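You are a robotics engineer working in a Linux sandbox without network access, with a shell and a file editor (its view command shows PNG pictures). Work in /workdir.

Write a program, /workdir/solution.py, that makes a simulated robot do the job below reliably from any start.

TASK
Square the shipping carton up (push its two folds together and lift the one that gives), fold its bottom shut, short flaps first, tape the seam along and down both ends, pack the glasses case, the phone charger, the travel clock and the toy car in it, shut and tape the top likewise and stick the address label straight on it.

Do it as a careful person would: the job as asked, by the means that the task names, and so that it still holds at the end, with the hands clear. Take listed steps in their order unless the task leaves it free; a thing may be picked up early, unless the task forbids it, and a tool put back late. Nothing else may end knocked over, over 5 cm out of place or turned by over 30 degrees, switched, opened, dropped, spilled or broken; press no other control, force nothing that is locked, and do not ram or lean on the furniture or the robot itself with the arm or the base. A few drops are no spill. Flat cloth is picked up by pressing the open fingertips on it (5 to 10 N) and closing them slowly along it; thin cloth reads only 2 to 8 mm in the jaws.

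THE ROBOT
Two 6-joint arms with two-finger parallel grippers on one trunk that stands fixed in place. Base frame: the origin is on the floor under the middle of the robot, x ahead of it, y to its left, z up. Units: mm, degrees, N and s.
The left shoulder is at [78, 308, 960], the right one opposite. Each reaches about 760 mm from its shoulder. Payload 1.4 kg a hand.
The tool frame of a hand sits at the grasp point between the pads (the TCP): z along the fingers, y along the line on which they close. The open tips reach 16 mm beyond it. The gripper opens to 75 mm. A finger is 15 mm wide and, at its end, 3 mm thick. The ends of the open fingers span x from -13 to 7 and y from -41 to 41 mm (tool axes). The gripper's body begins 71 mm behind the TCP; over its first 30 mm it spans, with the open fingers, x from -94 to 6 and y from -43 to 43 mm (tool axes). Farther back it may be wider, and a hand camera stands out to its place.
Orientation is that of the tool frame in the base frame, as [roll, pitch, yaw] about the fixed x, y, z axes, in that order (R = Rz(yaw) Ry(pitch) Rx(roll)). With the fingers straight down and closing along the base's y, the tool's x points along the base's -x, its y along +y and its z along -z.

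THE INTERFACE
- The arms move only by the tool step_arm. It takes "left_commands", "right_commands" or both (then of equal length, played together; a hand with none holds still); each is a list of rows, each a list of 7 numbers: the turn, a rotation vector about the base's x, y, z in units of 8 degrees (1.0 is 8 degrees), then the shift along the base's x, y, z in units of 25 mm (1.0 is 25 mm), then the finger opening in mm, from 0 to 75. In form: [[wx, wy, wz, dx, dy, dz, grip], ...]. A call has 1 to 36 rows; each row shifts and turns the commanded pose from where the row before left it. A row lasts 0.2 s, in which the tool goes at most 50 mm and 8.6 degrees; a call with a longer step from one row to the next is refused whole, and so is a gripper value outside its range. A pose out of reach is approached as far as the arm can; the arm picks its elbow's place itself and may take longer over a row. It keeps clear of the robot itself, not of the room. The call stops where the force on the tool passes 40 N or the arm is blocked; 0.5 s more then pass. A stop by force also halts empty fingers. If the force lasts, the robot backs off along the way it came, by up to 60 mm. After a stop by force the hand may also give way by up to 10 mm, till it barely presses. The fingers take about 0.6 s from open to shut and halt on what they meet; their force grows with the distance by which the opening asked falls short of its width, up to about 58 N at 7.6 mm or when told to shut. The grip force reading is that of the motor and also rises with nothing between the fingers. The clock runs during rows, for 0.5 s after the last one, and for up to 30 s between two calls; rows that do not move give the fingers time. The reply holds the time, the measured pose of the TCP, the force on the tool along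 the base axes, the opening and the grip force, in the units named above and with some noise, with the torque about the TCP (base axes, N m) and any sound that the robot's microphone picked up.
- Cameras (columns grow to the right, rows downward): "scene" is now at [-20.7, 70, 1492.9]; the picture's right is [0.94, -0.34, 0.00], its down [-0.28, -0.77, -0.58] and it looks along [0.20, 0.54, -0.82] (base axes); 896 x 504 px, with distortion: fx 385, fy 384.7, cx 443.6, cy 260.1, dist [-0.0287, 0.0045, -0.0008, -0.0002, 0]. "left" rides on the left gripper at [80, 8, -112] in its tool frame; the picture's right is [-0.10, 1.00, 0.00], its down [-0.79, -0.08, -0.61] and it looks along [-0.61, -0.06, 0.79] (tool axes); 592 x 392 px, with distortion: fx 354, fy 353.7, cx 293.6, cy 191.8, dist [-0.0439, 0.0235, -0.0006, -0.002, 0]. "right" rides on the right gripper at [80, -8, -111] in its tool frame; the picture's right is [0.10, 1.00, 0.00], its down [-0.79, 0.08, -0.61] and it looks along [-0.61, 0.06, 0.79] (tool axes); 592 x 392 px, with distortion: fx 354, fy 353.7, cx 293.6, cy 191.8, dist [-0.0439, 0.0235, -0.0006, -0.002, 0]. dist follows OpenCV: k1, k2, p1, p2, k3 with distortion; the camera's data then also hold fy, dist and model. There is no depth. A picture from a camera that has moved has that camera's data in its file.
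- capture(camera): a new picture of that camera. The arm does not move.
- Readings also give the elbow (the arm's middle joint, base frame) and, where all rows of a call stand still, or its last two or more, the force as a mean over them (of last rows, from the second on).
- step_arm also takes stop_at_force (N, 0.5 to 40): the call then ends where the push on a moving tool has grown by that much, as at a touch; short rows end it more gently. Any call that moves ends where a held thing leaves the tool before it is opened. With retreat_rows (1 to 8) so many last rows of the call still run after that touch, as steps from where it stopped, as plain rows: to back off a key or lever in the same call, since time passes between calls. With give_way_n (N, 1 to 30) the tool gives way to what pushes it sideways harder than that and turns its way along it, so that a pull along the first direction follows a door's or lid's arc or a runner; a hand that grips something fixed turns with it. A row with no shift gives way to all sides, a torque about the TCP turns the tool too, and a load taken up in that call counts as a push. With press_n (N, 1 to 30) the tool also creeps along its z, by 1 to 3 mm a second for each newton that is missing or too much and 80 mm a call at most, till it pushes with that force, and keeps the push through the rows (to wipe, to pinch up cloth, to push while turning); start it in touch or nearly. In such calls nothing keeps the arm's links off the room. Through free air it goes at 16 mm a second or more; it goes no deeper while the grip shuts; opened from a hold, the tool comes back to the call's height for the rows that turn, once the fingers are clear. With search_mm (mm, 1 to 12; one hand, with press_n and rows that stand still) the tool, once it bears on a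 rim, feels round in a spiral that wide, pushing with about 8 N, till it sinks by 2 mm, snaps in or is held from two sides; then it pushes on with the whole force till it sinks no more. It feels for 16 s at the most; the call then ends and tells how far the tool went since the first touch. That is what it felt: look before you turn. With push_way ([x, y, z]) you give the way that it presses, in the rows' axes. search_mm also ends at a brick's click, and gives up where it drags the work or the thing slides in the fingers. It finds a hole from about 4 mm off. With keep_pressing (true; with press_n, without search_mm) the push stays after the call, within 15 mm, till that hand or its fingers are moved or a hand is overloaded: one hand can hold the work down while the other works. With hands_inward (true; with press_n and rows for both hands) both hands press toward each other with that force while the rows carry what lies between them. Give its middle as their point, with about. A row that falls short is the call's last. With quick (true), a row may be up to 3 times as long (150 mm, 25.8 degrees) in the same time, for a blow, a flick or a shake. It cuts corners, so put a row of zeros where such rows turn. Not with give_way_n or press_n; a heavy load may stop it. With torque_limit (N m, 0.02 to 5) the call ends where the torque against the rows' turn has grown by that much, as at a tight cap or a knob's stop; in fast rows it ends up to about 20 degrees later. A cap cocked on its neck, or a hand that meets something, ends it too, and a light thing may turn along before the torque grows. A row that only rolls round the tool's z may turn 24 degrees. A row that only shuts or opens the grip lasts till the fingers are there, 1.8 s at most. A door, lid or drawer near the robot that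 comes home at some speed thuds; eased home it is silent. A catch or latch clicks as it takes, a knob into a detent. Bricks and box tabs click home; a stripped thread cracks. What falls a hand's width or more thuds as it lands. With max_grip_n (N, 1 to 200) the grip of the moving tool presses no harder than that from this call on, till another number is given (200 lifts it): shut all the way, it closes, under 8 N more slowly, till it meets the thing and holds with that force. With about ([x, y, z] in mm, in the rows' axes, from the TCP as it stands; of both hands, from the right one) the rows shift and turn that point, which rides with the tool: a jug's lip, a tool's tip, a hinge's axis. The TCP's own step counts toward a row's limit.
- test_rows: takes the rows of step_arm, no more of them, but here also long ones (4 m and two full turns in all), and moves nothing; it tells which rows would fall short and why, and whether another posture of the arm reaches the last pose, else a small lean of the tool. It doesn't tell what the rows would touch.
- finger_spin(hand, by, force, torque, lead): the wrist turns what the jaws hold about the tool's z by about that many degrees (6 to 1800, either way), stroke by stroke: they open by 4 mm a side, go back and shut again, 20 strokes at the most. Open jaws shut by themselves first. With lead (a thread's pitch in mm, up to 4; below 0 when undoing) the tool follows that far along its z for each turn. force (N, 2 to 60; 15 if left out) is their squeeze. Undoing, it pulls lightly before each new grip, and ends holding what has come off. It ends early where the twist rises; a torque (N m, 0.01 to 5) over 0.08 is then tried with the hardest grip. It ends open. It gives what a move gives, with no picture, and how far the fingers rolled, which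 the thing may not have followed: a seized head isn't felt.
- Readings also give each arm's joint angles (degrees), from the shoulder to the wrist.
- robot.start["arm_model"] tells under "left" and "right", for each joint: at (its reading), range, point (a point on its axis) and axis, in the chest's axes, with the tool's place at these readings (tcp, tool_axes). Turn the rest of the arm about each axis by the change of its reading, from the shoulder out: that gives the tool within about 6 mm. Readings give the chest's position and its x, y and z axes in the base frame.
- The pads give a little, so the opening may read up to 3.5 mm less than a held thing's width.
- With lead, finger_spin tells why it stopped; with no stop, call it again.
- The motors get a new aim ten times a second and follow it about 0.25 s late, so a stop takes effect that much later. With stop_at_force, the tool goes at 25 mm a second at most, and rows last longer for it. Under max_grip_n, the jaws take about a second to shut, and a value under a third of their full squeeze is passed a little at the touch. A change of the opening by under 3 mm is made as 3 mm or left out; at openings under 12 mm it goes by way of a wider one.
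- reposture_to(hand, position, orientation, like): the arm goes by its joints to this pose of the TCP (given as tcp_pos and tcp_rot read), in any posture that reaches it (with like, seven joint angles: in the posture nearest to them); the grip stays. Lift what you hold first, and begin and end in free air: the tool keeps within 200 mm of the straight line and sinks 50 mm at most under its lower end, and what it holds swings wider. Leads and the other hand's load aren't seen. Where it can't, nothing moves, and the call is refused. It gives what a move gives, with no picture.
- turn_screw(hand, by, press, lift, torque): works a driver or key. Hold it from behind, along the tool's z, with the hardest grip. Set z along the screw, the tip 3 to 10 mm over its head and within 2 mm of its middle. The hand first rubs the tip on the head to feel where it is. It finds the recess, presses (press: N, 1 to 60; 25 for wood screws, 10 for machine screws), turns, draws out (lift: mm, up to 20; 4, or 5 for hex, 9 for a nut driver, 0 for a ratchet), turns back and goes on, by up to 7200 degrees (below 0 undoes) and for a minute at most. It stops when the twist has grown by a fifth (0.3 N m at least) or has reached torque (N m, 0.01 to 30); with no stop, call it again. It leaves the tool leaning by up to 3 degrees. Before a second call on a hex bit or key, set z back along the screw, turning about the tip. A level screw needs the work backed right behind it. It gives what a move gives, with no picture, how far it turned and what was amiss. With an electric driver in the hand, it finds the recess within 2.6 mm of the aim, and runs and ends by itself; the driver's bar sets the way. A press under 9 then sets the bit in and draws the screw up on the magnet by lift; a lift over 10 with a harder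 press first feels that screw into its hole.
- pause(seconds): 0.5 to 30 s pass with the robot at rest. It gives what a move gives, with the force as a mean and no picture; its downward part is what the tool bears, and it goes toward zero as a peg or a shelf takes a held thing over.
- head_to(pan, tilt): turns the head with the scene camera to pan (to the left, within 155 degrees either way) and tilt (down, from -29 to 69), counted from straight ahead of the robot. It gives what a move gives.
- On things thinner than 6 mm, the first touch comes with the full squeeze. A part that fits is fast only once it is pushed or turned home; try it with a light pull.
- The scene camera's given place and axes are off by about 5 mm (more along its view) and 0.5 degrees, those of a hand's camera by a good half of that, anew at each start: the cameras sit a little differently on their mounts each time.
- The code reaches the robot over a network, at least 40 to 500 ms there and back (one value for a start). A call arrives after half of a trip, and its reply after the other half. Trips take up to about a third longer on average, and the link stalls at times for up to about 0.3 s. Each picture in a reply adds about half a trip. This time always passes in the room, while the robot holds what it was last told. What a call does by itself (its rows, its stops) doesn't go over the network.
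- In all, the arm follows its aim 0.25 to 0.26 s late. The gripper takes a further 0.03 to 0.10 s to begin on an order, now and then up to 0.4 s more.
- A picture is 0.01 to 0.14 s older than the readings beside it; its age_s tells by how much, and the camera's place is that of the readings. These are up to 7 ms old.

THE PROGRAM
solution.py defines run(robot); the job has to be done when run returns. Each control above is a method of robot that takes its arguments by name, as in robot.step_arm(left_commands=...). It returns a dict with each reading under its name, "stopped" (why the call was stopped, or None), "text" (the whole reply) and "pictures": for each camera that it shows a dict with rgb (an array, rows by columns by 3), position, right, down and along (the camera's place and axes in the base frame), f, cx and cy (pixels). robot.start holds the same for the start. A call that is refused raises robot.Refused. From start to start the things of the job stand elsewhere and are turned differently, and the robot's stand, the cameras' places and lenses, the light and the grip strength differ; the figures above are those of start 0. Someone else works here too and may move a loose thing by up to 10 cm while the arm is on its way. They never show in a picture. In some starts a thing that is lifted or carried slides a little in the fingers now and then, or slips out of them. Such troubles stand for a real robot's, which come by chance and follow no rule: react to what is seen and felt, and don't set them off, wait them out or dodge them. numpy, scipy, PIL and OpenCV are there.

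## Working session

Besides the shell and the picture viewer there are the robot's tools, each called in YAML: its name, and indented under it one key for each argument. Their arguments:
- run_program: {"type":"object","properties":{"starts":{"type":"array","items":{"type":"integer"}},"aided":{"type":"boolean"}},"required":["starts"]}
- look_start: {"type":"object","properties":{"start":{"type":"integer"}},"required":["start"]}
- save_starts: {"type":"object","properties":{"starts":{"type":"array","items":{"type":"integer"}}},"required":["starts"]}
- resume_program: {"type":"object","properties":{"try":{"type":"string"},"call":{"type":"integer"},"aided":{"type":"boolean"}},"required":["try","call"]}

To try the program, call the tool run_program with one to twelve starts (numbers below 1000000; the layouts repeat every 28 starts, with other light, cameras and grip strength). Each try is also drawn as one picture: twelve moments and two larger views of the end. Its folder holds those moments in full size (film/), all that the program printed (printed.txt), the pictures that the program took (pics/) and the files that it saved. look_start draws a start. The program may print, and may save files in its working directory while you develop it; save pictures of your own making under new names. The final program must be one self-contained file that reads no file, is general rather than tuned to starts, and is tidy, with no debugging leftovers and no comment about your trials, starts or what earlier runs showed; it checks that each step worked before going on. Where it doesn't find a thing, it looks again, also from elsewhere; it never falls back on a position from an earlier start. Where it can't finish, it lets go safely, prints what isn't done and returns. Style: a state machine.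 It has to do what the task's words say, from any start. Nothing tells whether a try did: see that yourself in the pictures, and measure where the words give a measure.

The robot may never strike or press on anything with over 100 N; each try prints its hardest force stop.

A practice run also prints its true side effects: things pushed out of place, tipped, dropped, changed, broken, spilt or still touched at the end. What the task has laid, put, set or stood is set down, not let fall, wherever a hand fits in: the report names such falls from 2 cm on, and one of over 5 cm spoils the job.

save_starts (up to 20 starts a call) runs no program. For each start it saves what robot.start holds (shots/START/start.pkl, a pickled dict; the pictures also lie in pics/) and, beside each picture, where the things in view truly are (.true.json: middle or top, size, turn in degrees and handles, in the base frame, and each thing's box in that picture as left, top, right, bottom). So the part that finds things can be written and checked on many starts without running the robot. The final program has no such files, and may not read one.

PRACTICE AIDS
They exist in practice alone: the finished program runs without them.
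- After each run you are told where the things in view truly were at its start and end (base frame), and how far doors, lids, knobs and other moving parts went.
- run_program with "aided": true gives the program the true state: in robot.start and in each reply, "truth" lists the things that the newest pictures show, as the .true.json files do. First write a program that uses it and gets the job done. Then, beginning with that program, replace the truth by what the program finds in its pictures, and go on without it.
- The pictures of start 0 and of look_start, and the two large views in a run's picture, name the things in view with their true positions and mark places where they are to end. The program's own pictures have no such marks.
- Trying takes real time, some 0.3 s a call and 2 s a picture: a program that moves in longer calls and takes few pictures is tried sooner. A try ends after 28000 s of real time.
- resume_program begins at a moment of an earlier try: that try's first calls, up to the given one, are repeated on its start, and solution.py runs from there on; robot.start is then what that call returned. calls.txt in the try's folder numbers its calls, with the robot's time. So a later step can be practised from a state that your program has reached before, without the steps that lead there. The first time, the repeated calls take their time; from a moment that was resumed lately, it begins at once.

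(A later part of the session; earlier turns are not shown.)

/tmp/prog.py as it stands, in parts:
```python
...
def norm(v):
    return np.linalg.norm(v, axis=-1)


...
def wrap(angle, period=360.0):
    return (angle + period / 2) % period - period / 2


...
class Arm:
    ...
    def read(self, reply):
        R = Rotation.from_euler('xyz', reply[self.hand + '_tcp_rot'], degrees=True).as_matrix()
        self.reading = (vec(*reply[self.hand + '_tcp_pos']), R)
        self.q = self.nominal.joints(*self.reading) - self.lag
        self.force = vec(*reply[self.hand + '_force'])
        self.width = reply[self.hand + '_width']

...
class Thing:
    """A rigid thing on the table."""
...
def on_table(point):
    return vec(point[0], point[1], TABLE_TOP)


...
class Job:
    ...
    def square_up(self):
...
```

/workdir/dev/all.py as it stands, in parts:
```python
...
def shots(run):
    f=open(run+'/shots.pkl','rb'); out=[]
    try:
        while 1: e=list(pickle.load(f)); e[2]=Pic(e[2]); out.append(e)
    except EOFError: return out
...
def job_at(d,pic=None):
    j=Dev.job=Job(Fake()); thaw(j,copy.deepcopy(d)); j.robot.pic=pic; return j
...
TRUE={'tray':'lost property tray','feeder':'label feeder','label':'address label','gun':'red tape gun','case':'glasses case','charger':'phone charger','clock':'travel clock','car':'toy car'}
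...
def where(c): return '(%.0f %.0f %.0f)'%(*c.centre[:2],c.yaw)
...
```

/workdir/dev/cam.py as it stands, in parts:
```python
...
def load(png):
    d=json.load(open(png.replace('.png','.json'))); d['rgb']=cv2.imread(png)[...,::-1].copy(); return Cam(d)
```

run_program:
  starts: [14,15,16,17,18,19,20,21,22,23,24,25]
  aided: true

```text
start 14: the program ran to its end; ended at 278 s after 157 calls; force stops 0; side effects: none; picture: runs/074_start14/film.png
truly, at the start (base frame, mm): shipping carton middle [425.0, 262.0, 742.0], turned -93.0 degrees; glasses case middle [553.0, -133.0, 762.0], turned -78.0 degrees; shipping carton inside top [381.0, 265.0, 818.0], turned -93.0 degrees; phone charger middle [450.0, -73.0, 758.0], turned -84.0 degrees; travel clock middle [460.0, -148.0, 772.0], turned -75.0 degrees; toy car middle [474.0, -225.0, 763.0], turned -77.0 degrees; address label middle [684.0, -139.0, 815.0], turned -106.0 degrees; shipping carton front bottom flap middle [336.0, 268.0, 742.0], turned to 0.0 degrees (shut 90.0, open 0.0); shipping carton left bottom flap middle [342.0, 302.0, 748.0], turned to 0.0 degrees (shut 90.0, open 0.0); shipping carton left wall middle [427.0, 297.0, 748.0], turned to 2.0 degrees (shut 90.0, open 0.0); shipping carton back bottom flap middle [328.0, 118.0, 751.0], turned to 0.0 degrees (shut 90.0, open 0.0); shipping carton back wall middle [416.0, 113.0, 751.0], turned to 178.0 degrees (shut 90.0, open 0.0); shipping carton right bottom flap middle [329.0, 83.0, 744.0], turned to -0.0 degrees (shut 90.0, open 0.0); shipping carton right wall middle [414.0, 77.0, 744.0], turned to 2.0 degrees (shut 90.0, open 0.0); shipping carton left top flap middle [512.0, 292.0, 748.0], turned to 0.0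 degrees (shut 90.0, open 0.0); shipping carton front top flap middle [514.0, 257.0, 742.0], turned to 0.0 degrees (shut 90.0, open 0.0)
truly, at the end (base frame, mm): shipping carton middle [406.0, 265.0, 742.0], turned -46.0 degrees; glasses case middle [553.0, -133.0, 762.0], turned -78.0 degrees; shipping carton inside top [374.0, 234.0, 819.0], turned -46.0 degrees; phone charger middle [450.0, -73.0, 758.0], turned -84.0 degrees; travel clock middle [460.0, -148.0, 772.0], turned -75.0 degrees; address label middle [684.0, -139.0, 815.0], turned -106.0 degrees; shipping carton front bottom flap middle [342.0, 204.0, 742.0], turned to -0.0 degrees (shut 90.0, open 0.0); shipping carton right wall middle [534.0, 133.0, 750.0], turned to 6.1 degrees (shut 90.0, open 0.0); shipping carton right bottom flap middle [473.0, 74.0, 750.0], turned to 0.0 degrees (shut 90.0, open 0.0); shipping carton left bottom flap middle [320.0, 232.0, 754.0], turned to -0.2 degrees (shut 90.0, open 0.0); shipping carton back wall middle [509.0, 158.0, 762.0], turned to 173.9 degrees (shut 90.0, open 0.0); shipping carton back bottom flap middle [446.0, 96.0, 762.0], turned to 0.1 degrees (shut 90.0, open 0.0); shipping carton right top flap middle [595.0, 192.0, 750.0], turned to 0.2 degrees (shut 90.0, open 0.0); shipping carton left wall middle [381.0, 291.0, 754.0], turned to 6.1 degrees (shut 90.0, open 0.0); shipping carton back top flap middle [573.0, 220.0, 761.0], turned to 0.1 degrees (shut 90.0, open 0.0); lost property tray middle [508.0, -142.0, 747.0], turned -80.0 degrees
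truly, parts that move: shipping carton front bottom flap turns from 90 (shut) to 0 (open) degrees: 0 at the start, -0.1 to 0.1 on the way, -0 at the end; shipping carton left bottom flap turns from 90 (shut) to 0 (open) degrees: 0 at the start, -0.2 to 0.1 on the way, -0.2 at the end; shipping carton left wall turns from 90 (shut) to 0 (open) degrees: 2 at the start, 2 to 25.8 on the way, 6.1 at the end; shipping carton back bottom flap turns from 90 (shut) to 0 (open) degrees: 0 at the start, 0 to 0.1 on the way, 0.1 at the end; shipping carton back wall turns from 90 (shut) to 0 (open) degrees: 178 at the start, 154.2 to 178 on the way, 173.9 at the end; shipping carton right bottom flap turns from 90 (shut) to 0 (open) degrees: -0 at the start, -0 to -0 on the way, 0 at the end; shipping carton right wall turns from 90 (shut) to 0 (open) degrees: 2 at the start, 2 to 6.1 on the way, 6.1 at the end; shipping carton left top flap turns from 90 (shut) to 0 (open) degrees: 0 at the start, 0 to 0.1 on the way, 0.1 at the end
81 square_up the arm was stopped (out of reach)
125 square_up the arm was stopped (out of reach)
157 square_up the arm was stopped (out of reach)

start 15: the program ran to its end; ended at 107 s after 55 calls; force stops 0; side effects: none; picture: runs/074_start15/film.png
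truly, at the start (base frame, mm): shipping carton middle [429.0, 206.0, 742.0], turned 14.0 degrees; glasses case middle [446.0, -167.0, 762.0], turned 96.0 degrees; shipping carton inside top [440.0, 163.0, 818.0], turned 14.0 degrees; phone charger middle [541.0, -239.0, 758.0], turned 90.0 degrees; travel clock middle [540.0, -163.0, 772.0], turned 99.0 degrees; toy car middle [535.0, -86.0, 763.0], turned 97.0 degrees; address label middle [714.0, -111.0, 815.0], turned -48.0 degrees; lost property tray middle [492.0, -164.0, 747.0], turned 94.0 degrees; shipping carton left bottom flap middle [415.0, 115.0, 748.0], turned to 0.0 degrees (shut 90.0, open 0.0); shipping carton left wall middle [395.0, 198.0, 748.0], turned to 2.0 degrees (shut 90.0, open 0.0); shipping carton front bottom flap middle [450.0, 120.0, 742.0], turned to 0.0 degrees (shut 90.0, open 0.0); shipping carton left top flap middle [375.0, 280.0, 748.0], turned to 0.0 degrees (shut 90.0, open 0.0); shipping carton front top flap middle [408.0, 292.0, 742.0], turned to 0.0 degrees (shut 90.0, open 0.0); shipping carton back bottom flap middle [596.0, 155.0, 751.0], turned to 0.0 degrees (shut 90.0, open 0.0); shipping carton back wall middle [575.0, 242.0, 751.0], turned to 178.0 degrees (shut 90.0, open 0.0)
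truly, at the end (base frame, mm): shipping carton middle [429.0, 206.0, 742.0], turned 14.0 degrees; glasses case middle [446.0, -167.0, 762.0], turned 96.0 degrees; shipping carton inside top [440.0, 163.0, 818.0], turned 14.0 degrees; phone charger middle [541.0, -239.0, 758.0], turned 90.0 degrees; travel clock middle [540.0, -163.0, 772.0], turned 99.0 degrees; toy car middle [535.0, -86.0, 763.0], turned 97.0 degrees; address label middle [714.0, -111.0, 815.0], turned -48.0 degrees
truly, parts that move: shipping carton left bottom flap turns from 90 (shut) to 0 (open) degrees: 0 at the start, 0 to 0 on the way, 0 at the end; shipping carton left wall turns from 90 (shut) to 0 (open) degrees: 2 at the start, 2 to 2 on the way, 2 at the end; shipping carton front bottom flap turns from 90 (shut) to 0 (open) degrees: 0 at the start, 0 to 0 on the way, 0 at the end; shipping carton left top flap turns from 90 (shut) to 0 (open) degrees: 0 at the start, 0 to 0 on the way, 0 at the end; shipping carton front top flap turns from 90 (shut) to 0 (open) degrees: 0 at the start, 0 to 0 on the way, 0 at the end; shipping carton back bottom flap turns from 90 (shut) to 0 (open) degrees: 0 at the start, 0 to 0 on the way, 0 at the end; shipping carton back wall turns from 90 (shut) to 0 (open) degrees: 178 at the start, 178 to 178 on the way, 178 at the end; shipping carton back top flap turns from 90 (shut) to 0 (open) degrees: 0 at the start, 0 to 0 on the way, 0 at the end
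47 square_up the hands cannot shift the carton
51 square_up the hands cannot shift the carton
55 square_up the hands cannot shift the carton

start 16: the program ran to its end; ended at 262 s after 157 calls; force stops 0; side effects: none; picture: runs/074_start16/film.png
truly, at the start (base frame, mm): shipping carton middle [359.0, 252.0, 742.0], turned -77.0 degrees; glasses case middle [534.0, -170.0, 762.0], turned -78.0 degrees; shipping carton inside top [316.0, 242.0, 818.0], turned -77.0 degrees; phone charger middle [432.0, -108.0, 758.0], turned -84.0 degrees; travel clock middle [441.0, -183.0, 772.0], turned -75.0 degrees; toy car middle [454.0, -260.0, 763.0], turned -77.0 degrees; shipping carton back bottom flap middle [307.0, 86.0, 751.0], turned to 0.0 degrees (shut 90.0, open 0.0); shipping carton front bottom flap middle [273.0, 232.0, 742.0], turned to 0.0 degrees (shut 90.0, open 0.0); shipping carton left bottom flap middle [269.0, 267.0, 748.0], turned to 0.0 degrees (shut 90.0, open 0.0); shipping carton back wall middle [393.0, 106.0, 751.0], turned to 178.0 degrees (shut 90.0, open 0.0); shipping carton left wall middle [351.0, 287.0, 748.0], turned to 2.0 degrees (shut 90.0, open 0.0); shipping carton back top flap middle [480.0, 127.0, 751.0], turned to 0.0 degrees (shut 90.0, open 0.0); shipping carton front top flap middle [446.0, 273.0, 742.0], turned to 0.0 degrees (shut 90.0, open 0.0); shipping carton left top flap middle [434.0, 306.0, 748.0], turned to 0.0 degrees (shut 90.0, open 0.0); lost property tray middle [489.0, -177.0, 747.0], turned -80.0 degrees; red tape gun middle [342.0, 538.0, 769.0], turned 4.0 degrees
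truly, at the end (base frame, mm): glasses case middle [534.0, -170.0, 762.0], turned -78.0 degrees; shipping carton inside top [390.0, 221.0, 819.0], turned -53.0 degrees; phone charger middle [432.0, -108.0, 758.0], turned -84.0 degrees; travel clock middle [441.0, -183.0, 772.0], turned -75.0 degrees; shipping carton front bottom flap middle [355.0, 194.0, 742.0], turned to -0.0 degrees (shut 90.0, open 0.0); shipping carton right wall middle [538.0, 101.0, 750.0], turned to 6.5 degrees (shut 90.0, open 0.0); shipping carton right bottom flap middle [470.0, 50.0, 750.0], turned to 0.0 degrees (shut 90.0, open 0.0); shipping carton left bottom flap middle [336.0, 225.0, 754.0], turned to 0.0 degrees (shut 90.0, open 0.0); shipping carton back wall middle [516.0, 130.0, 763.0], turned to 173.5 degrees (shut 90.0, open 0.0); shipping carton back bottom flap middle [445.0, 76.0, 763.0], turned to 0.0 degrees (shut 90.0, open 0.0); shipping carton right top flap middle [605.0, 153.0, 750.0], turned to 0.0 degrees (shut 90.0, open 0.0); shipping carton back top flap middle [587.0, 183.0, 763.0], turned to -0.7 degrees (shut 90.0, open 0.0); shipping carton left wall middle [404.0, 276.0, 754.0], turned to 6.5 degrees (shut 90.0, open 0.0); label feeder middle [701.0, -110.0, 777.0], turned -87.0 degrees; lost property tray middle [489.0, -177.0, 747.0], turned -80.0 degrees; shipping carton front top flap middle [496.0, 302.0, 742.0], turned to 0.0 degrees (shut 90.0, open 0.0)
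truly, parts that move: shipping carton back bottom flap turns from 90 (shut) to 0 (open) degrees: 0 at the start, 0 to 0 on the way, 0 at the end; shipping carton front bottom flap turns from 90 (shut) to 0 (open) degrees: 0 at the start, 0 to 0 on the way, -0 at the end; shipping carton left bottom flap turns from 90 (shut) to 0 (open) degrees: 0 at the start, -0.1 to 0.1 on the way, 0 at the end; shipping carton back wall turns from 90 (shut) to 0 (open) degrees: 178 at the start, 154.3 to 178 on the way, 173.5 at the end; shipping carton left wall turns from 90 (shut) to 0 (open) degrees: 2 at the start, 2 to 25.7 on the way, 6.5 at the end; shipping carton back top flap turns from 90 (shut) to 0 (open) degrees: 0 at the start, -0.7 to 0 on the way, -0.7 at the end; shipping carton front top flap turns from 90 (shut) to 0 (open) degrees: 0 at the start, 0 to 0 on the way, 0 at the end; shipping carton left top flap turns from 90 (shut) to 0 (open) degrees: 0 at the start, 0 to 0 on the way, 0 at the end
85 square_up the arm was stopped (out of reach)
122 square_up the arm was stopped (out of reach)
157 square_up the arm was stopped (out of reach)

start 17: the program ran to its end; ended at 468 s after 209 calls; force stops 0; side effects: none; picture: runs/074_start17/film.png
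truly, at the start (base frame, mm): shipping carton middle [499.0, 9.0, 742.0], turned -78.0 degrees; glasses case middle [363.0, -372.0, 762.0], turned 3.0 degrees; shipping carton inside top [455.0, -1.0, 818.0], turned -78.0 degrees; phone charger middle [288.0, -465.0, 758.0], turned -3.0 degrees; travel clock middle [363.0, -466.0, 772.0], turned 6.0 degrees; toy car middle [441.0, -465.0, 763.0], turned 4.0 degrees; address label middle [574.0, -423.0, 815.0], turned -84.0 degrees; shipping carton left bottom flap middle [409.0, 25.0, 748.0], turned to 0.0 degrees (shut 90.0, open 0.0); lost property tray middle [364.0, -418.0, 747.0], turned 1.0 degrees; shipping carton front bottom flap middle [412.0, -10.0, 742.0], turned to 0.0 degrees (shut 90.0, open 0.0); shipping carton left wall middle [492.0, 43.0, 748.0], turned to 2.0 degrees (shut 90.0, open 0.0); shipping carton back bottom flap middle [443.0, -156.0, 751.0], turned to 0.0 degrees (shut 90.0, open 0.0); shipping carton right bottom flap middle [454.0, -190.0, 744.0], turned to -0.0 degrees (shut 90.0, open 0.0); shipping carton back wall middle [530.0, -138.0, 751.0], turned to 178.0 degrees (shut 90.0, open 0.0); shipping carton left top flap middle [575.0, 61.0, 748.0], turned to 0.0 degrees (shut 90.0, open 0.0); label feeder middle [600.0, -420.0, 777.0], turned -84.0 degrees
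truly, at the end (base frame, mm): shipping carton middle [443.0, -69.0, 866.0], turned -51.0 degrees; glasses case middle [363.0, -372.0, 762.0], turned 3.0 degrees; shipping carton inside top [502.0, -21.0, 911.0], turned -51.0 degrees; phone charger middle [288.0, -465.0, 758.0], turned -3.0 degrees; travel clock middle [363.0, -466.0, 772.0], turned 6.0 degrees; toy car middle [441.0, -465.0, 763.0], turned 4.0 degrees; address label middle [574.0, -423.0, 815.0], turned -84.0 degrees
truly, parts that move: shipping carton left bottom flap turns from 90 (shut) to 0 (open) degrees: 0 at the start, -0.1 to 156.4 on the way, 90 at the end; shipping carton front bottom flap turns from 90 (shut) to 0 (open) degrees: 0 at the start, 0 to 90.3 on the way, 90.3 at the end; shipping carton left wall turns from 90 (shut) to 0 (open) degrees: 2 at the start, 2 to 135 on the way, 87.4 at the end; shipping carton back bottom flap turns from 90 (shut) to 0 (open) degrees: 0 at the start, -1.8 to 90.3 on the way, 90.3 at the end; shipping carton right bottom flap turns from 90 (shut) to 0 (open) degrees: -0 at the start, -0 to 152.4 on the way, 90 at the end; shipping carton back wall turns from 90 (shut) to 0 (open) degrees: 178 at the start, 45 to 178 on the way, 92.6 at the end; shipping carton left top flap turns from 90 (shut) to 0 (open) degrees: 0 at the start, 0 to 0 on the way, 0 at the end; shipping carton front top flap turns from 90 (shut) to 0 (open) degrees: 0 at the start, -0.2 to 18.3 on the way, 7 at the end
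201 tape the carton is not to be seen
205 recover the carton is not to be seen
209 recover the carton is not to be seen

start 18: the program ran to its end; ended at 174 s after 99 calls; force stops 0; side effects: lp carton right is still touched; lp carton back is still touched; picture: runs/074_start18/film.png
truly, at the start (base frame, mm): shipping carton middle [489.0, 204.0, 742.0], turned -94.0 degrees; glasses case middle [569.0, -282.0, 762.0], turned -95.0 degrees; phone charger middle [488.0, -195.0, 758.0], turned -101.0 degrees; travel clock middle [476.0, -270.0, 772.0], turned -92.0 degrees; toy car middle [467.0, -347.0, 763.0], turned -94.0 degrees; address label middle [725.0, -243.0, 815.0], turned -56.0 degrees; shipping carton back bottom flap middle [391.0, 60.0, 751.0], turned to 0.0 degrees (shut 90.0, open 0.0); shipping carton right bottom flap middle [393.0, 24.0, 744.0], turned to -0.0 degrees (shut 90.0, open 0.0); shipping carton front bottom flap middle [401.0, 209.0, 742.0], turned to 0.0 degrees (shut 90.0, open 0.0); shipping carton back wall middle [480.0, 54.0, 751.0], turned to 178.0 degrees (shut 90.0, open 0.0); shipping carton left bottom flap middle [407.0, 244.0, 748.0], turned to 0.0 degrees (shut 90.0, open 0.0); shipping carton right wall middle [477.0, 19.0, 744.0], turned to 2.0 degrees (shut 90.0, open 0.0); shipping carton left wall middle [492.0, 239.0, 748.0], turned to 2.0 degrees (shut 90.0, open 0.0); shipping carton back top flap middle [568.0, 48.0, 751.0], turned to 0.0 degrees (shut 90.0, open 0.0); shipping carton right top flap middle [562.0, 13.0, 744.0], turned to -0.0 degrees (shut 90.0, open 0.0); shipping carton front top flap middle [578.0, 198.0, 742.0], turned to 0.0 degrees (shut 90.0, open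 0.0)
truly, at the end (base frame, mm): shipping carton middle [499.0, 216.0, 742.0], turned -92.0 degrees; glasses case middle [569.0, -282.0, 762.0], turned -95.0 degrees; shipping carton inside top [454.0, 217.0, 818.0], turned -92.0 degrees; phone charger middle [488.0, -195.0, 758.0], turned -101.0 degrees; travel clock middle [476.0, -270.0, 772.0], turned -92.0 degrees; toy car middle [467.0, -347.0, 763.0], turned -94.0 degrees; address label middle [725.0, -243.0, 815.0], turned -56.0 degrees; shipping carton back wall middle [502.0, 309.0, 863.0], turned to 51.4 degrees (shut 90.0, open 0.0); shipping carton back bottom flap middle [413.0, 312.0, 863.0], turned to 0.0 degrees (shut 90.0, open 0.0); shipping carton right wall middle [497.0, 151.0, 803.0], turned to 128.6 degrees (shut 90.0, open 0.0); shipping carton right bottom flap middle [412.0, 154.0, 803.0], turned to -0.0 degrees (shut 90.0, open 0.0); shipping carton back top flap middle [591.0, 307.0, 863.0], turned to 0.0 degrees (shut 90.0, open 0.0); shipping carton front bottom flap middle [410.0, 218.0, 742.0], turned to 0.0 degrees (shut 90.0, open 0.0); shipping carton right top flap middle [582.0, 149.0, 803.0], turned to -0.0 degrees (shut 90.0, open 0.0); shipping carton left wall middle [504.0, 374.0, 801.0], turned to 128.6 degrees (shut 90.0, open 0.0); shipping carton left bottom flap middle [419.0, 377.0, 801.0], turned to -0.1 degrees (shut 90.0, open 0.0)
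truly, parts that move: shipping carton back bottom flap turns from 90 (shut) to 0 (open) degrees: 0 at the start, 0 to 0 on the way, 0 at the end; shipping carton right bottom flap turns from 90 (shut) to 0 (open) degrees: -0 at the start, -0 to -0 on the way, -0 at the end; shipping carton front bottom flap turns from 90 (shut) to 0 (open) degrees: 0 at the start, -0.4 to 0 on the way, 0 at the end; shipping carton back wall turns from 90 (shut) to 0 (open) degrees: 178 at the start, 45 to 178 on the way, 51.4 at the end; shipping carton left bottom flap turns from 90 (shut) to 0 (open) degrees: 0 at the start, -0.1 to 0 on the way, -0.1 at the end; shipping carton right wall turns from 90 (shut) to 0 (open) degrees: 2 at the start, 2 to 128.6 on the way, 128.6 at the end; shipping carton left wall turns from 90 (shut) to 0 (open) degrees: 2 at the start, 2 to 135 on the way, 128.6 at the end; shipping carton back top flap turns from 90 (shut) to 0 (open) degrees: 0 at the start, 0 to 0 on the way, 0 at the end
93 square_up the arm was stopped (out of reach)
96 recover the arm has no free way
99 recover the arm has no free way

start 19: the program ran to its end; ended at 368 s after 202 calls; force stops 0; side effects: none; picture: runs/074_start19/film.png
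truly, at the start (base frame, mm): glasses case middle [472.0, -229.0, 762.0], turned 90.0 degrees; shipping carton inside top [492.0, 222.0, 818.0], turned -94.0 degrees; phone charger middle [559.0, -309.0, 758.0], turned 84.0 degrees; travel clock middle [565.0, -234.0, 772.0], turned 93.0 degrees; toy car middle [568.0, -156.0, 763.0], turned 91.0 degrees; shipping carton back bottom flap middle [438.0, 75.0, 751.0], turned to 0.0 degrees (shut 90.0, open 0.0); shipping carton right bottom flap middle [439.0, 40.0, 744.0], turned to -0.0 degrees (shut 90.0, open 0.0); shipping carton front bottom flap middle [448.0, 225.0, 742.0], turned to 0.0 degrees (shut 90.0, open 0.0); shipping carton left bottom flap middle [455.0, 260.0, 748.0], turned to 0.0 degrees (shut 90.0, open 0.0); lost property tray middle [517.0, -230.0, 747.0], turned 88.0 degrees; shipping carton back wall middle [526.0, 69.0, 751.0], turned to 178.0 degrees (shut 90.0, open 0.0); shipping carton right wall middle [524.0, 34.0, 744.0], turned to 2.0 degrees (shut 90.0, open 0.0); shipping carton left wall middle [539.0, 254.0, 748.0], turned to 2.0 degrees (shut 90.0, open 0.0); shipping carton back top flap middle [615.0, 63.0, 751.0], turned to 0.0 degrees (shut 90.0, open 0.0); shipping carton right top flap middle [609.0, 28.0, 744.0], turned to -0.0 degrees (shut 90.0, open 0.0); shipping carton front top flap middle [625.0, 213.0, 742.0], turned to 0.0 degrees (shut 90.0, open 0.0)
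truly, at the end (base frame, mm): shipping carton middle [456.0, 300.0, 742.0], turned -68.0 degrees; glasses case middle [472.0, -229.0, 762.0], turned 90.0 degrees; shipping carton inside top [415.0, 283.0, 818.0], turned -68.0 degrees; phone charger middle [559.0, -309.0, 758.0], turned 84.0 degrees; travel clock middle [565.0, -234.0, 772.0], turned 93.0 degrees; toy car middle [568.0, -156.0, 763.0], turned 91.0 degrees; address label middle [748.0, -208.0, 815.0], turned -81.0 degrees
truly, parts that move: shipping carton back bottom flap turns from 90 (shut) to 0 (open) degrees: 0 at the start, 0 to 0 on the way, 0 at the end; shipping carton right bottom flap turns from 90 (shut) to 0 (open) degrees: -0 at the start, -0 to -0 on the way, -0 at the end; shipping carton front bottom flap turns from 90 (shut) to 0 (open) degrees: 0 at the start, 0 to 0.3 on the way, 0.3 at the end; shipping carton left bottom flap turns from 90 (shut) to 0 (open) degrees: 0 at the start, 0 to 0 on the way, 0 at the end; shipping carton back wall turns from 90 (shut) to 0 (open) degrees: 178 at the start, 178 to 178 on the way, 178 at the end; shipping carton right wall turns from 90 (shut) to 0 (open) degrees: 2 at the start, 2 to 2 on the way, 2 at the end; shipping carton left wall turns from 90 (shut) to 0 (open) degrees: 2 at the start, 2 to 2 on the way, 2 at the end; shipping carton back top flap turns from 90 (shut) to 0 (open) degrees: 0 at the start, 0 to 0 on the way, 0 at the end
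104 square_up the carton has fallen flat again
155 square_up the carton has fallen flat again
202 square_up the carton has fallen flat again

start 20: the program ran to its end; ended at 673 s after 287 calls; force stops 0; side effects: none; picture: runs/074_start20/film.png
truly, at the start (base frame, mm): glasses case middle [382.0, -348.0, 762.0], turned 86.0 degrees; shipping carton inside top [502.0, 72.0, 818.0], turned -103.0 degrees; phone charger middle [464.0, -435.0, 758.0], turned 80.0 degrees; travel clock middle [475.0, -360.0, 772.0], turned 89.0 degrees; toy car middle [483.0, -282.0, 763.0], turned 87.0 degrees; address label middle [596.0, -297.0, 815.0], turned -96.0 degrees; shipping carton back bottom flap middle [425.0, -64.0, 751.0], turned to 0.0 degrees (shut 90.0, open 0.0); shipping carton right bottom flap middle [421.0, -99.0, 744.0], turned to -0.0 degrees (shut 90.0, open 0.0); lost property tray middle [428.0, -353.0, 747.0], turned 84.0 degrees; shipping carton front bottom flap middle [459.0, 82.0, 742.0], turned to 0.0 degrees (shut 90.0, open 0.0); shipping carton left bottom flap middle [471.0, 116.0, 748.0], turned to 0.0 degrees (shut 90.0, open 0.0); shipping carton right wall middle [504.0, -118.0, 744.0], turned to 2.0 degrees (shut 90.0, open 0.0); shipping carton back wall middle [512.0, -84.0, 751.0], turned to 178.0 degrees (shut 90.0, open 0.0); shipping carton right top flap middle [587.0, -137.0, 744.0], turned to -0.0 degrees (shut 90.0, open 0.0); shipping carton left wall middle [553.0, 97.0, 748.0], turned to 2.0 degrees (shut 90.0, open 0.0); label feeder middle [621.0, -300.0, 777.0], turned -96.0 degrees
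truly, at the end (base frame, mm): shipping carton middle [508.0, -92.0, 744.0], turned 107.0 degrees; glasses case middle [382.0, -348.0, 762.0], turned 86.0 degrees; phone charger middle [464.0, -435.0, 758.0], turned 80.0 degrees; travel clock middle [475.0, -360.0, 772.0], turned 89.0 degrees; toy car middle [483.0, -282.0, 763.0], turned 87.0 degrees; address label middle [596.0, -297.0, 815.0], turned -96.0 degrees
truly, parts that move: shipping carton back bottom flap turns from 90 (shut) to 0 (open) degrees: 0 at the start, -1.5 to 90.3 on the way, 90.3 at the end; shipping carton right bottom flap turns from 90 (shut) to 0 (open) degrees: -0 at the start, -0 to 152.9 on the way, 90 at the end; shipping carton front bottom flap turns from 90 (shut) to 0 (open) degrees: 0 at the start, -1.6 to 90.3 on the way, 90.2 at the end; shipping carton left bottom flap turns from 90 (shut) to 0 (open) degrees: 0 at the start, -0.6 to 156.2 on the way, 90 at the end; shipping carton right wall turns from 90 (shut) to 0 (open) degrees: 2 at the start, 2 to 88.6 on the way, 87.7 at the end; shipping carton back wall turns from 90 (shut) to 0 (open) degrees: 178 at the start, 45 to 178 on the way, 92.3 at the end; shipping carton right top flap turns from 90 (shut) to 0 (open) degrees: -0 at the start, -0 to -0 on the way, -0 at the end; shipping carton left wall turns from 90 (shut) to 0 (open) degrees: 2 at the start, 2 to 135 on the way, 87.7 at the end
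279 tip_over the carton is not to be seen
283 recover the carton is not to be seen
287 recover the carton is not to be seen

start 21: the program ran to its end; ended at 294 s after 120 calls; force stops 1, the hardest at 55 N; side effects: none; picture: runs/074_start21/film.png
truly, at the start (base frame, mm): shipping carton middle [459.0, 247.0, 742.0], turned -89.0 degrees; glasses case middle [469.0, -222.0, 762.0], turned 93.0 degrees; shipping carton inside top [415.0, 246.0, 818.0], turned -89.0 degrees; phone charger middle [561.0, -297.0, 758.0], turned 87.0 degrees; travel clock middle [563.0, -221.0, 772.0], turned 96.0 degrees; toy car middle [561.0, -143.0, 763.0], turned 94.0 degrees; address label middle [703.0, -145.0, 815.0], turned -53.0 degrees; shipping carton front bottom flap middle [370.0, 245.0, 742.0], turned to 0.0 degrees (shut 90.0, open 0.0); shipping carton left bottom flap middle [373.0, 280.0, 748.0], turned to 0.0 degrees (shut 90.0, open 0.0); shipping carton back bottom flap middle [374.0, 95.0, 751.0], turned to 0.0 degrees (shut 90.0, open 0.0); shipping carton left wall middle [458.0, 282.0, 748.0], turned to 2.0 degrees (shut 90.0, open 0.0); shipping carton right bottom flap middle [379.0, 60.0, 744.0], turned to -0.0 degrees (shut 90.0, open 0.0); shipping carton back wall middle [463.0, 97.0, 751.0], turned to 178.0 degrees (shut 90.0, open 0.0); shipping carton right wall middle [464.0, 62.0, 744.0], turned to 2.0 degrees (shut 90.0, open 0.0); shipping carton left top flap middle [543.0, 285.0, 748.0], turned to 0.0 degrees (shut 90.0, open 0.0); shipping carton front top flap middle [548.0, 250.0, 742.0], turned to 0.0 degrees (shut 90.0, open 0.0)
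truly, at the end (base frame, mm): shipping carton middle [332.0, 130.0, 866.0], turned -59.0 degrees; glasses case middle [469.0, -222.0, 762.0], turned 93.0 degrees; shipping carton inside top [397.0, 170.0, 911.0], turned -59.0 degrees; phone charger middle [561.0, -297.0, 758.0], turned 87.0 degrees; travel clock middle [563.0, -221.0, 772.0], turned 96.0 degrees; toy car middle [561.0, -143.0, 763.0], turned 94.0 degrees; address label middle [703.0, -145.0, 815.0], turned -53.0 degrees; shipping carton left bottom flap middle [349.0, 243.0, 951.0], turned to -1.5 degrees (shut 90.0, open 0.0); shipping carton front bottom flap middle [332.0, 131.0, 955.0], turned to 1.1 degrees (shut 90.0, open 0.0); shipping carton back bottom flap middle [482.0, 162.0, 955.0], turned to -0.1 degrees (shut 90.0, open 0.0); shipping carton left wall middle [350.0, 242.0, 866.0], turned to 70.3 degrees (shut 90.0, open 0.0)
truly, parts that move: shipping carton front bottom flap turns from 90 (shut) to 0 (open) degrees: 0 at the start, 0 to 1.2 on the way, 1.1 at the end; shipping carton left bottom flap turns from 90 (shut) to 0 (open) degrees: 0 at the start, -1.5 to 0.1 on the way, -1.5 at the end; shipping carton back bottom flap turns from 90 (shut) to 0 (open) degrees: 0 at the start, -6.2 to 0.4 on the way, -0.1 at the end; shipping carton left wall turns from 90 (shut) to 0 (open) degrees: 2 at the start, 2 to 110.2 on the way, 70.3 at the end; shipping carton right bottom flap turns from 90 (shut) to 0 (open) degrees: -0 at the start, -1.4 to 1 on the way, -1.4 at the end; shipping carton back wall turns from 90 (shut) to 0 (open) degrees: 178 at the start, 69.8 to 178 on the way, 109.7 at the end; shipping carton right wall turns from 90 (shut) to 0 (open) degrees: 2 at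 the start, 2 to 88.4 on the way, 70.3 at the end; shipping carton left top flap turns from 90 (shut) to 0 (open) degrees: 0 at the start, -1.4 to 0 on the way, -1.4 at the end
84 square_up the arm was stopped (out of reach)
108 tip_over the arm was stopped (stopped in row 30 (left hand)
120 fold_short_flaps the carton is out of square

start 22: the program ran to its end; ended at 332 s after 171 calls; force stops 0; side effects: none; picture: runs/074_start22/film.png
truly, at the start (base frame, mm): shipping carton middle [383.0, -57.0, 742.0], turned -102.0 degrees; glasses case middle [277.0, -572.0, 762.0], turned -120.0 degrees; shipping carton inside top [339.0, -48.0, 818.0], turned -102.0 degrees; phone charger middle [241.0, -458.0, 758.0], turned -126.0 degrees; travel clock middle [198.0, -520.0, 772.0], turned -117.0 degrees; toy car middle [157.0, -586.0, 763.0], turned -119.0 degrees; address label middle [446.0, -522.0, 815.0], turned -99.0 degrees; shipping carton left bottom flap middle [307.0, -6.0, 748.0], turned to 0.0 degrees (shut 90.0, open 0.0); shipping carton front bottom flap middle [296.0, -39.0, 742.0], turned to 0.0 degrees (shut 90.0, open 0.0); lost property tray middle [238.0, -547.0, 747.0], turned -122.0 degrees; shipping carton left wall middle [390.0, -23.0, 748.0], turned to 2.0 degrees (shut 90.0, open 0.0); shipping carton back bottom flap middle [266.0, -186.0, 751.0], turned to 0.0 degrees (shut 90.0, open 0.0); shipping carton back wall middle [352.0, -204.0, 751.0], turned to 178.0 degrees (shut 90.0, open 0.0); shipping carton right bottom flap middle [262.0, -221.0, 744.0], turned to -0.0 degrees (shut 90.0, open 0.0); shipping carton left top flap middle [473.0, -40.0, 748.0], turned to 0.0 degrees (shut 90.0, open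 0.0); shipping carton front top flap middle [470.0, -75.0, 742.0], turned to 0.0 degrees (shut 90.0, open 0.0)
truly, at the end (base frame, mm): shipping carton middle [390.0, 15.0, 742.0], turned -126.0 degrees; glasses case middle [277.0, -572.0, 762.0], turned -120.0 degrees; shipping carton inside top [353.0, 41.0, 818.0], turned -126.0 degrees; phone charger middle [241.0, -458.0, 758.0], turned -126.0 degrees; travel clock middle [198.0, -520.0, 772.0], turned -117.0 degrees; toy car middle [157.0, -586.0, 763.0], turned -119.0 degrees; address label middle [446.0, -522.0, 815.0], turned -99.0 degrees
truly, parts that move: shipping carton left bottom flap turns from 90 (shut) to 0 (open) degrees: 0 at the start, 0 to 0 on the way, 0 at the end; shipping carton front bottom flap turns from 90 (shut) to 0 (open) degrees: 0 at the start, 0 to 0 on the way, 0 at the end; shipping carton left wall turns from 90 (shut) to 0 (open) degrees: 2 at the start, 2 to 2 on the way, 2 at the end; shipping carton back bottom flap turns from 90 (shut) to 0 (open) degrees: 0 at the start, 0 to 0 on the way, 0 at the end; shipping carton back wall turns from 90 (shut) to 0 (open) degrees: 178 at the start, 178 to 178 on the way, 178 at the end; shipping carton right bottom flap turns from 90 (shut) to 0 (open) degrees: -0 at the start, -0 to -0 on the way, -0 at the end; shipping carton left top flap turns from 90 (shut) to 0 (open) degrees: 0 at the start, 0 to 0 on the way, 0 at the end; shipping carton front top flap turns from 90 (shut) to 0 (open) degrees: 0 at the start, 0 to 0 on the way, 0 at the end
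89 square_up the hands have no room
128 square_up the hands have no room
171 square_up the hands have no room

start 23: the program ran to its end; ended at 347 s after 184 calls; force stops 0; side effects: none; picture: runs/074_start23/film.png
truly, at the start (base frame, mm): glasses case middle [279.0, -450.0, 762.0], turned -112.0 degrees; shipping carton inside top [460.0, -45.0, 818.0], turned -124.0 degrees; phone charger middle [227.0, -342.0, 758.0], turned -118.0 degrees; travel clock middle [193.0, -410.0, 772.0], turned -109.0 degrees; toy car middle [162.0, -481.0, 763.0], turned -111.0 degrees; address label middle [401.0, -494.0, 815.0], turned -124.0 degrees; lost property tray middle [237.0, -431.0, 747.0], turned -114.0 degrees; shipping carton back bottom flap middle [339.0, -144.0, 751.0], turned to 0.0 degrees (shut 90.0, open 0.0); label feeder middle [423.0, -509.0, 777.0], turned -124.0 degrees; shipping carton front bottom flap middle [423.0, -20.0, 742.0], turned to 0.0 degrees (shut 90.0, open 0.0); shipping carton left bottom flap middle [446.0, 7.0, 748.0], turned to 0.0 degrees (shut 90.0, open 0.0); shipping carton right bottom flap middle [323.0, -175.0, 744.0], turned to -0.0 degrees (shut 90.0, open 0.0); shipping carton right wall middle [393.0, -223.0, 744.0], turned to 2.0 degrees (shut 90.0, open 0.0); shipping carton right top flap middle [463.0, -271.0, 744.0], turned to -0.0 degrees (shut 90.0, open 0.0); shipping carton back wall middle [413.0, -194.0, 751.0], turned to 178.0 degrees (shut 90.0, open 0.0); shipping carton back top flap middle [486.0, -244.0, 751.0], turned to 0.0 degrees (shut 90.0, open 0.0)
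truly, at the end (base frame, mm): shipping carton middle [395.0, -69.0, 866.0], turned -118.0 degrees; glasses case middle [279.0, -450.0, 762.0], turned -112.0 degrees; shipping carton inside top [463.0, -105.0, 911.0], turned -118.0 degrees; phone charger middle [227.0, -342.0, 758.0], turned -118.0 degrees; travel clock middle [193.0, -410.0, 772.0], turned -109.0 degrees; toy car middle [162.0, -481.0, 763.0], turned -111.0 degrees; address label middle [401.0, -494.0, 815.0], turned -124.0 degrees; shipping carton right bottom flap middle [428.0, -173.0, 916.0], turned to 85.4 degrees (shut 90.0, open 0.0); shipping carton front bottom flap middle [394.0, -68.0, 955.0], turned to -1.4 degrees (shut 90.0, open 0.0); shipping carton back bottom flap middle [528.0, -147.0, 955.0], turned to -1.4 degrees (shut 90.0, open 0.0)
truly, parts that move: shipping carton back bottom flap turns from 90 (shut) to 0 (open) degrees: 0 at the start, -1.6 to 1.5 on the way, -1.4 at the end; shipping carton front bottom flap turns from 90 (shut) to 0 (open) degrees: 0 at the start, -1.5 to 0.1 on the way, -1.4 at the end; shipping carton left bottom flap turns from 90 (shut) to 0 (open) degrees: 0 at the start, -0.6 to 153.6 on the way, 85.9 at the end; shipping carton right bottom flap turns from 90 (shut) to 0 (open) degrees: -0 at the start, -0 to 154.6 on the way, 85.4 at the end; shipping carton right wall turns from 90 (shut) to 0 (open) degrees: 2 at the start, 2 to 88.6 on the way, 87.4 at the end; shipping carton right top flap turns from 90 (shut) to 0 (open) degrees: -0 at the start, -0 to -0 on the way, -0 at the end; shipping carton back wall turns from 90 (shut) to 0 (open) degrees: 178 at the start, 45 to 178 on the way, 92.6 at the end; shipping carton back top flap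 turns from 90 (shut) to 0 (open) degrees: 0 at the start, 0 to 1.2 on the way, 1.2 at the end
136 fold_short_flaps a short flap still stands up
160 fold_short_flaps a short flap still stands up
184 fold_short_flaps a short flap still stands up

start 24: the program ran to its end; ended at 330 s after 151 calls; force stops 0; side effects: none; picture: runs/074_start24/film.png
truly, at the start (base frame, mm): glasses case middle [530.0, -142.0, 762.0], turned -77.0 degrees; shipping carton inside top [318.0, 207.0, 818.0], turned -71.0 degrees; phone charger middle [426.0, -83.0, 758.0], turned -83.0 degrees; travel clock middle [437.0, -157.0, 772.0], turned -74.0 degrees; toy car middle [451.0, -234.0, 763.0], turned -76.0 degrees; address label middle [679.0, -130.0, 815.0], turned -95.0 degrees; shipping carton back bottom flap middle [323.0, 51.0, 751.0], turned to 0.0 degrees (shut 90.0, open 0.0); shipping carton left wall middle [349.0, 255.0, 748.0], turned to 2.0 degrees (shut 90.0, open 0.0); shipping carton left bottom flap middle [268.0, 228.0, 748.0], turned to 0.0 degrees (shut 90.0, open 0.0); shipping carton front bottom flap middle [276.0, 193.0, 742.0], turned to 0.0 degrees (shut 90.0, open 0.0); shipping carton back wall middle [408.0, 79.0, 751.0], turned to 178.0 degrees (shut 90.0, open 0.0); shipping carton left top flap middle [429.0, 282.0, 748.0], turned to 0.0 degrees (shut 90.0, open 0.0); shipping carton front top flap middle [444.0, 250.0, 742.0], turned to 0.0 degrees (shut 90.0, open 0.0); lost property tray middle [484.0, -150.0, 747.0], turned -79.0 degrees; shipping carton back top flap middle [492.0, 108.0, 751.0], turned to 0.0 degrees (shut 90.0, open 0.0); red tape gun middle [357.0, 476.0, 769.0], turned 6.0 degrees
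truly, at the end (base frame, mm): shipping carton middle [403.0, 268.0, 742.0], turned -52.0 degrees; glasses case middle [530.0, -142.0, 762.0], turned -77.0 degrees; shipping carton inside top [368.0, 241.0, 819.0], turned -52.0 degrees; phone charger middle [426.0, -83.0, 758.0], turned -83.0 degrees; travel clock middle [437.0, -157.0, 772.0], turned -74.0 degrees; address label middle [679.0, -130.0, 815.0], turned -95.0 degrees; shipping carton front bottom flap middle [333.0, 213.0, 742.0], turned to -0.0 degrees (shut 90.0, open 0.0); shipping carton right wall middle [517.0, 122.0, 750.0], turned to 6.1 degrees (shut 90.0, open 0.0); shipping carton right bottom flap middle [450.0, 70.0, 750.0], turned to 0.5 degrees (shut 90.0, open 0.0); shipping carton left bottom flap middle [314.0, 244.0, 754.0], turned to -0.0 degrees (shut 90.0, open 0.0); shipping carton back wall middle [495.0, 151.0, 762.0], turned to 173.9 degrees (shut 90.0, open 0.0); shipping carton back bottom flap middle [425.0, 96.0, 762.0], turned to -0.2 degrees (shut 90.0, open 0.0); shipping carton right top flap middle [584.0, 175.0, 750.0], turned to 0.1 degrees (shut 90.0, open 0.0); shipping carton back top flap middle [565.0, 205.0, 762.0], turned to -1.3 degrees (shut 90.0, open 0.0); shipping carton left wall middle [381.0, 296.0, 754.0], turned to 6.1 degrees (shut 90.0, open 0.0); lost property tray middle [485.0, -150.0, 747.0], turned -79.0 degrees
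truly, parts that move: shipping carton back bottom flap turns from 90 (shut) to 0 (open) degrees: 0 at the start, -0.2 to 0 on the way, -0.2 at the end; shipping carton left wall turns from 90 (shut) to 0 (open) degrees: 2 at the start, 2 to 23 on the way, 6.1 at the end; shipping carton left bottom flap turns from 90 (shut) to 0 (open) degrees: 0 at the start, -0.1 to 0.3 on the way, -0 at the end; shipping carton front bottom flap turns from 90 (shut) to 0 (open) degrees: 0 at the start, 0 to 0.4 on the way, -0 at the end; shipping carton back wall turns from 90 (shut) to 0 (open) degrees: 178 at the start, 157 to 178 on the way, 173.9 at the end; shipping carton left top flap turns from 90 (shut) to 0 (open) degrees: 0 at the start, 0 to 0 on the way, 0 at the end; shipping carton front top flap turns from 90 (shut) to 0 (open) degrees: 0 at the start, 0 to 0.1 on the way, 0 at the end; shipping carton back top flap turns from 90 (shut) to 0 (open) degrees: 0 at the start, -1.6 to 0 on the way, -1.3 at the end
78 square_up the arm was stopped (out of reach)
109 square_up the arm was stopped (out of reach)
151 square_up the arm was stopped (out of reach)

start 25: the program ran to its end; ended at 612 s after 272 calls; force stops 0; side effects: none; picture: runs/074_start25/film.png
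truly, at the start (base frame, mm): shipping carton middle [493.0, -20.0, 742.0], turned -96.0 degrees; glasses case middle [390.0, -398.0, 762.0], turned -99.0 degrees; shipping carton inside top [448.0, -16.0, 818.0], turned -96.0 degrees; phone charger middle [315.0, -305.0, 758.0], turned -105.0 degrees; travel clock middle [298.0, -378.0, 772.0], turned -96.0 degrees; toy car middle [283.0, -455.0, 763.0], turned -98.0 degrees; address label middle [560.0, -439.0, 815.0], turned -79.0 degrees; shipping carton left bottom flap middle [412.0, 23.0, 748.0], turned to 0.0 degrees (shut 90.0, open 0.0); lost property tray middle [345.0, -389.0, 747.0], turned -101.0 degrees; shipping carton front bottom flap middle [404.0, -11.0, 742.0], turned to 0.0 degrees (shut 90.0, open 0.0); shipping carton right bottom flap middle [389.0, -195.0, 744.0], turned to -0.0 degrees (shut 90.0, open 0.0); shipping carton back bottom flap middle [389.0, -160.0, 751.0], turned to 0.0 degrees (shut 90.0, open 0.0); shipping carton left wall middle [496.0, 14.0, 748.0], turned to 2.0 degrees (shut 90.0, open 0.0); shipping carton right wall middle [473.0, -205.0, 744.0], turned to 2.0 degrees (shut 90.0, open 0.0); shipping carton back wall middle [477.0, -169.0, 751.0], turned to 178.0 degrees (shut 90.0, open 0.0); shipping carton left top flap middle [581.0, 6.0, 748.0], turned to 0.0 degrees (shut 90.0, open 0.0)
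truly, at the end (base frame, mm): shipping carton middle [334.0, -105.0, 866.0], turned -67.0 degrees; glasses case middle [390.0, -398.0, 762.0], turned -99.0 degrees; shipping carton inside top [405.0, -75.0, 911.0], turned -67.0 degrees; phone charger middle [315.0, -305.0, 758.0], turned -105.0 degrees; travel clock middle [298.0, -378.0, 772.0], turned -96.0 degrees; toy car middle [283.0, -455.0, 763.0], turned -98.0 degrees; address label middle [560.0, -439.0, 815.0], turned -79.0 degrees; shipping carton right bottom flap middle [437.0, -145.0, 913.0], turned to 90.0 degrees (shut 90.0, open 0.0); shipping carton front bottom flap middle [369.0, -90.0, 917.0], turned to 90.3 degrees (shut 90.0, open 0.0)
truly, parts that move: shipping carton left bottom flap turns from 90 (shut) to 0 (open) degrees: 0 at the start, -0.2 to 155.3 on the way, 90 at the end; shipping carton front bottom flap turns from 90 (shut) to 0 (open) degrees: 0 at the start, -2 to 90.3 on the way, 90.3 at the end; shipping carton right bottom flap turns from 90 (shut) to 0 (open) degrees: -0 at the start, -0 to 152.3 on the way, 90 at the end; shipping carton back bottom flap turns from 90 (shut) to 0 (open) degrees: 0 at the start, -1.8 to 90.3 on the way, 90.3 at the end; shipping carton left wall turns from 90 (shut) to 0 (open) degrees: 2 at the start, 2 to 135 on the way, 87.4 at the end; shipping carton right wall turns from 90 (shut) to 0 (open) degrees: 2 at the start, 2 to 87.4 on the way, 87.3 at the end; shipping carton back wall turns from 90 (shut) to 0 (open) degrees: 178 at the start, 45 to 178 on the way, 92.6 at the end; shipping carton left top flap turns from 90 (shut) to 0 (open) degrees: 0 at the start, 0 to 0.5 on the way, 0.4 at the end
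182 fold_long_flaps a long flap still stands up
264 tape the carton is not to be seen
268 recover the carton is not to be seen
272 recover the carton is not to be seen
```

```bash
cd /workdir; python - <<'E'
exec(open('/workdir/dev/all.py').read())
for s in range(14,26):
    j=job_at(pickle.load(open(sorted(glob.glob('/workdir/runs/074_start%d/s*square_up.pkl'%s))[0],'rb'))[2]); S=shots('/workdir/runs/074_start%d'%s); T={t['name']:t for e in S[::-1] for t in e[4]}
    o=[]
    for n,t in TRUE.items():
        if t in T:
            d=norm((j.things[n].centre-T[t]['centre'])[:2]); a=wrap(j.things[n].yaw-T[t]['yaw'],360 if n in('gun',) else 180)
            if d>12 or abs(a)>4: o.append('%s %.0f/%.0f'%(n,d,a))
            j.things[n]=Thing(n,on_table(T[t]['centre']),T[t]['yaw'])
    print(s,where(j.things['carton']),where(j.things['table']),where(j.things['leaflet']),o)
    pickle.dump({n:(t.centre,t.yaw) for n,t in j.things.items()},open('/workdir/runs/layout%02d.pkl'%s,'wb'))
E
dev/L 14 200 | head -30
```

```text
14 (416 183 -93) (703 181 -81) (756 236 -92) ['tray 16/-1', 'case 4/5']
15 (501 223 14) (701 249 -79) (735 342 -92) ['clock 2/8']
16 (373 181 -77) (636 236 -77) (642 282 -81) ['charger 12/-4']
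17 (512 -62 -78) (662 -102 -98) (702 -41 -86) ['feeder 15/2', 'case 2/-4']
18 (489 125 -94) (720 98 -82) (697 181 -85) []
19 (532 151 -93) (809 110 -90) (763 107 -91) ['label 13/0', 'case 13/1', 'charger 18/-0', 'clock 13/10', 'car 14/2']
20 (542 -21 -104) (772 -20 -99) (812 25 -104) ['label 13/-1', 'gun 21/-0', 'charger 19/-0', 'clock 15/9', 'car 14/-0']
21 (456 178 -88) (695 205 -78) (696 204 -82) ['feeder 24/1', 'label 13/1', 'case 14/4', 'charger 16/-0', 'clock 11/13']
22 (370 -129 -101) (643 -185 -105) (591 -185 -86) ['tray 38/90', 'case 8/6']
23 (449 -137 -125) (629 -272 -124) (653 -288 -124) ['tray 21/0', 'clock 4/16', 'car 7/-8']
24 (392 153 -71) (660 231 -77) (633 246 -68) ['tray 12/-0', 'label 12/1', 'case 13/5', 'car 16/-3']
25 (482 -96 -97) (676 -75 -99) (714 -64 -83) ['feeder 13/-0', 'case 3/5']
== look_round 0 t 0 cpu 0.4
== calibrate 3 t 4.5 cpu 6.5
== square_up 47 t 84.0 cpu 10.6
  plan l 25/25 [120   0   0   0 180] r 25/17 [123 -17  22  16 249]
52 perf l 4,-3,3 p0 w0 r 0,-4,-4 p0 w0  C=396,253,742/-47/0
  seen 54 (449 192 -49.0) L c2 [0 0 0 0] -> (443 195 -46.7) L c2 [0 0 0 0] 0.99 err [-5. -3. -0.] 0.3 
  seen 54 (416 183 -93.3) L c2 [0 0 0 0] -> (410 151 -81.7) L c2 [0 0 0 0] 0.37 err [  3. -28.  -0.] -34.7 
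  plan l 10/10 [48  7] r 10/3 [27 35]
60 feel r -9,-5,6 p4 w75  C=396,253,742/-47/0
  feel [4.3]
61 squa r 2,0,11 p0 w75  C=396,253,742/-47/0
66 hold l 1,-1,1 p0 w0  C=396,253,742/-47/0
69 feel l -4,0,1 p4 w0  C=396,253,742/-47/0
  feel [-1.4]
70 hold l -2,0,-2 p0 w0  C=396,253,742/-47/0
72 hold l 0,-3,1 p0 w0  C=397,254,742/-47/0
76 hold l -3,-2,-2 p13 w0  C=399,255,742/-48/0
77 swin r 6,7,-1 p4 w75  C=390,261,770/-44/13
78 swin r -7,7,10 p1 w75  C=393,262,742/-45/0
79 squa r -9,9,3 p0 w75  C=393,262,742/-45/0
80 squa l 1,0,0 p0 w0  C=393,262,742/-45/0
  >> 81 left hand out of reach, approached as far as the arm can: row 3 (row 3: the arm would meet the robot's body; short by 5.0 mm and 5.0 degrees)
81 hold l 0,0,0 p0 w0  C=393,262,742/-45/0
SETBACK the arm was stopped (out of reach) ['square_up', 'hold_down', 'reach', 'go']
== recover 81 t 149.8 cpu 16.8
82 back l -1,-2,-2 p0 w0  C=393,262,742/-45/0
83 back r 2,-2,-3 p0 w75  C=393,262,742/-45/0
  seen 85 (443 195 -46.7) L c2 [0 0 0 0] -> (442 207 -44.4) L c2 [0 0 0 0] 0.99 err [-4. -3. -0.] 0.6 
== square_up 85 t 158.7 cpu 17.1
  plan l 25/25 [120   0   0   0 180] r 25/15 [122 -17  24  15 105]
```

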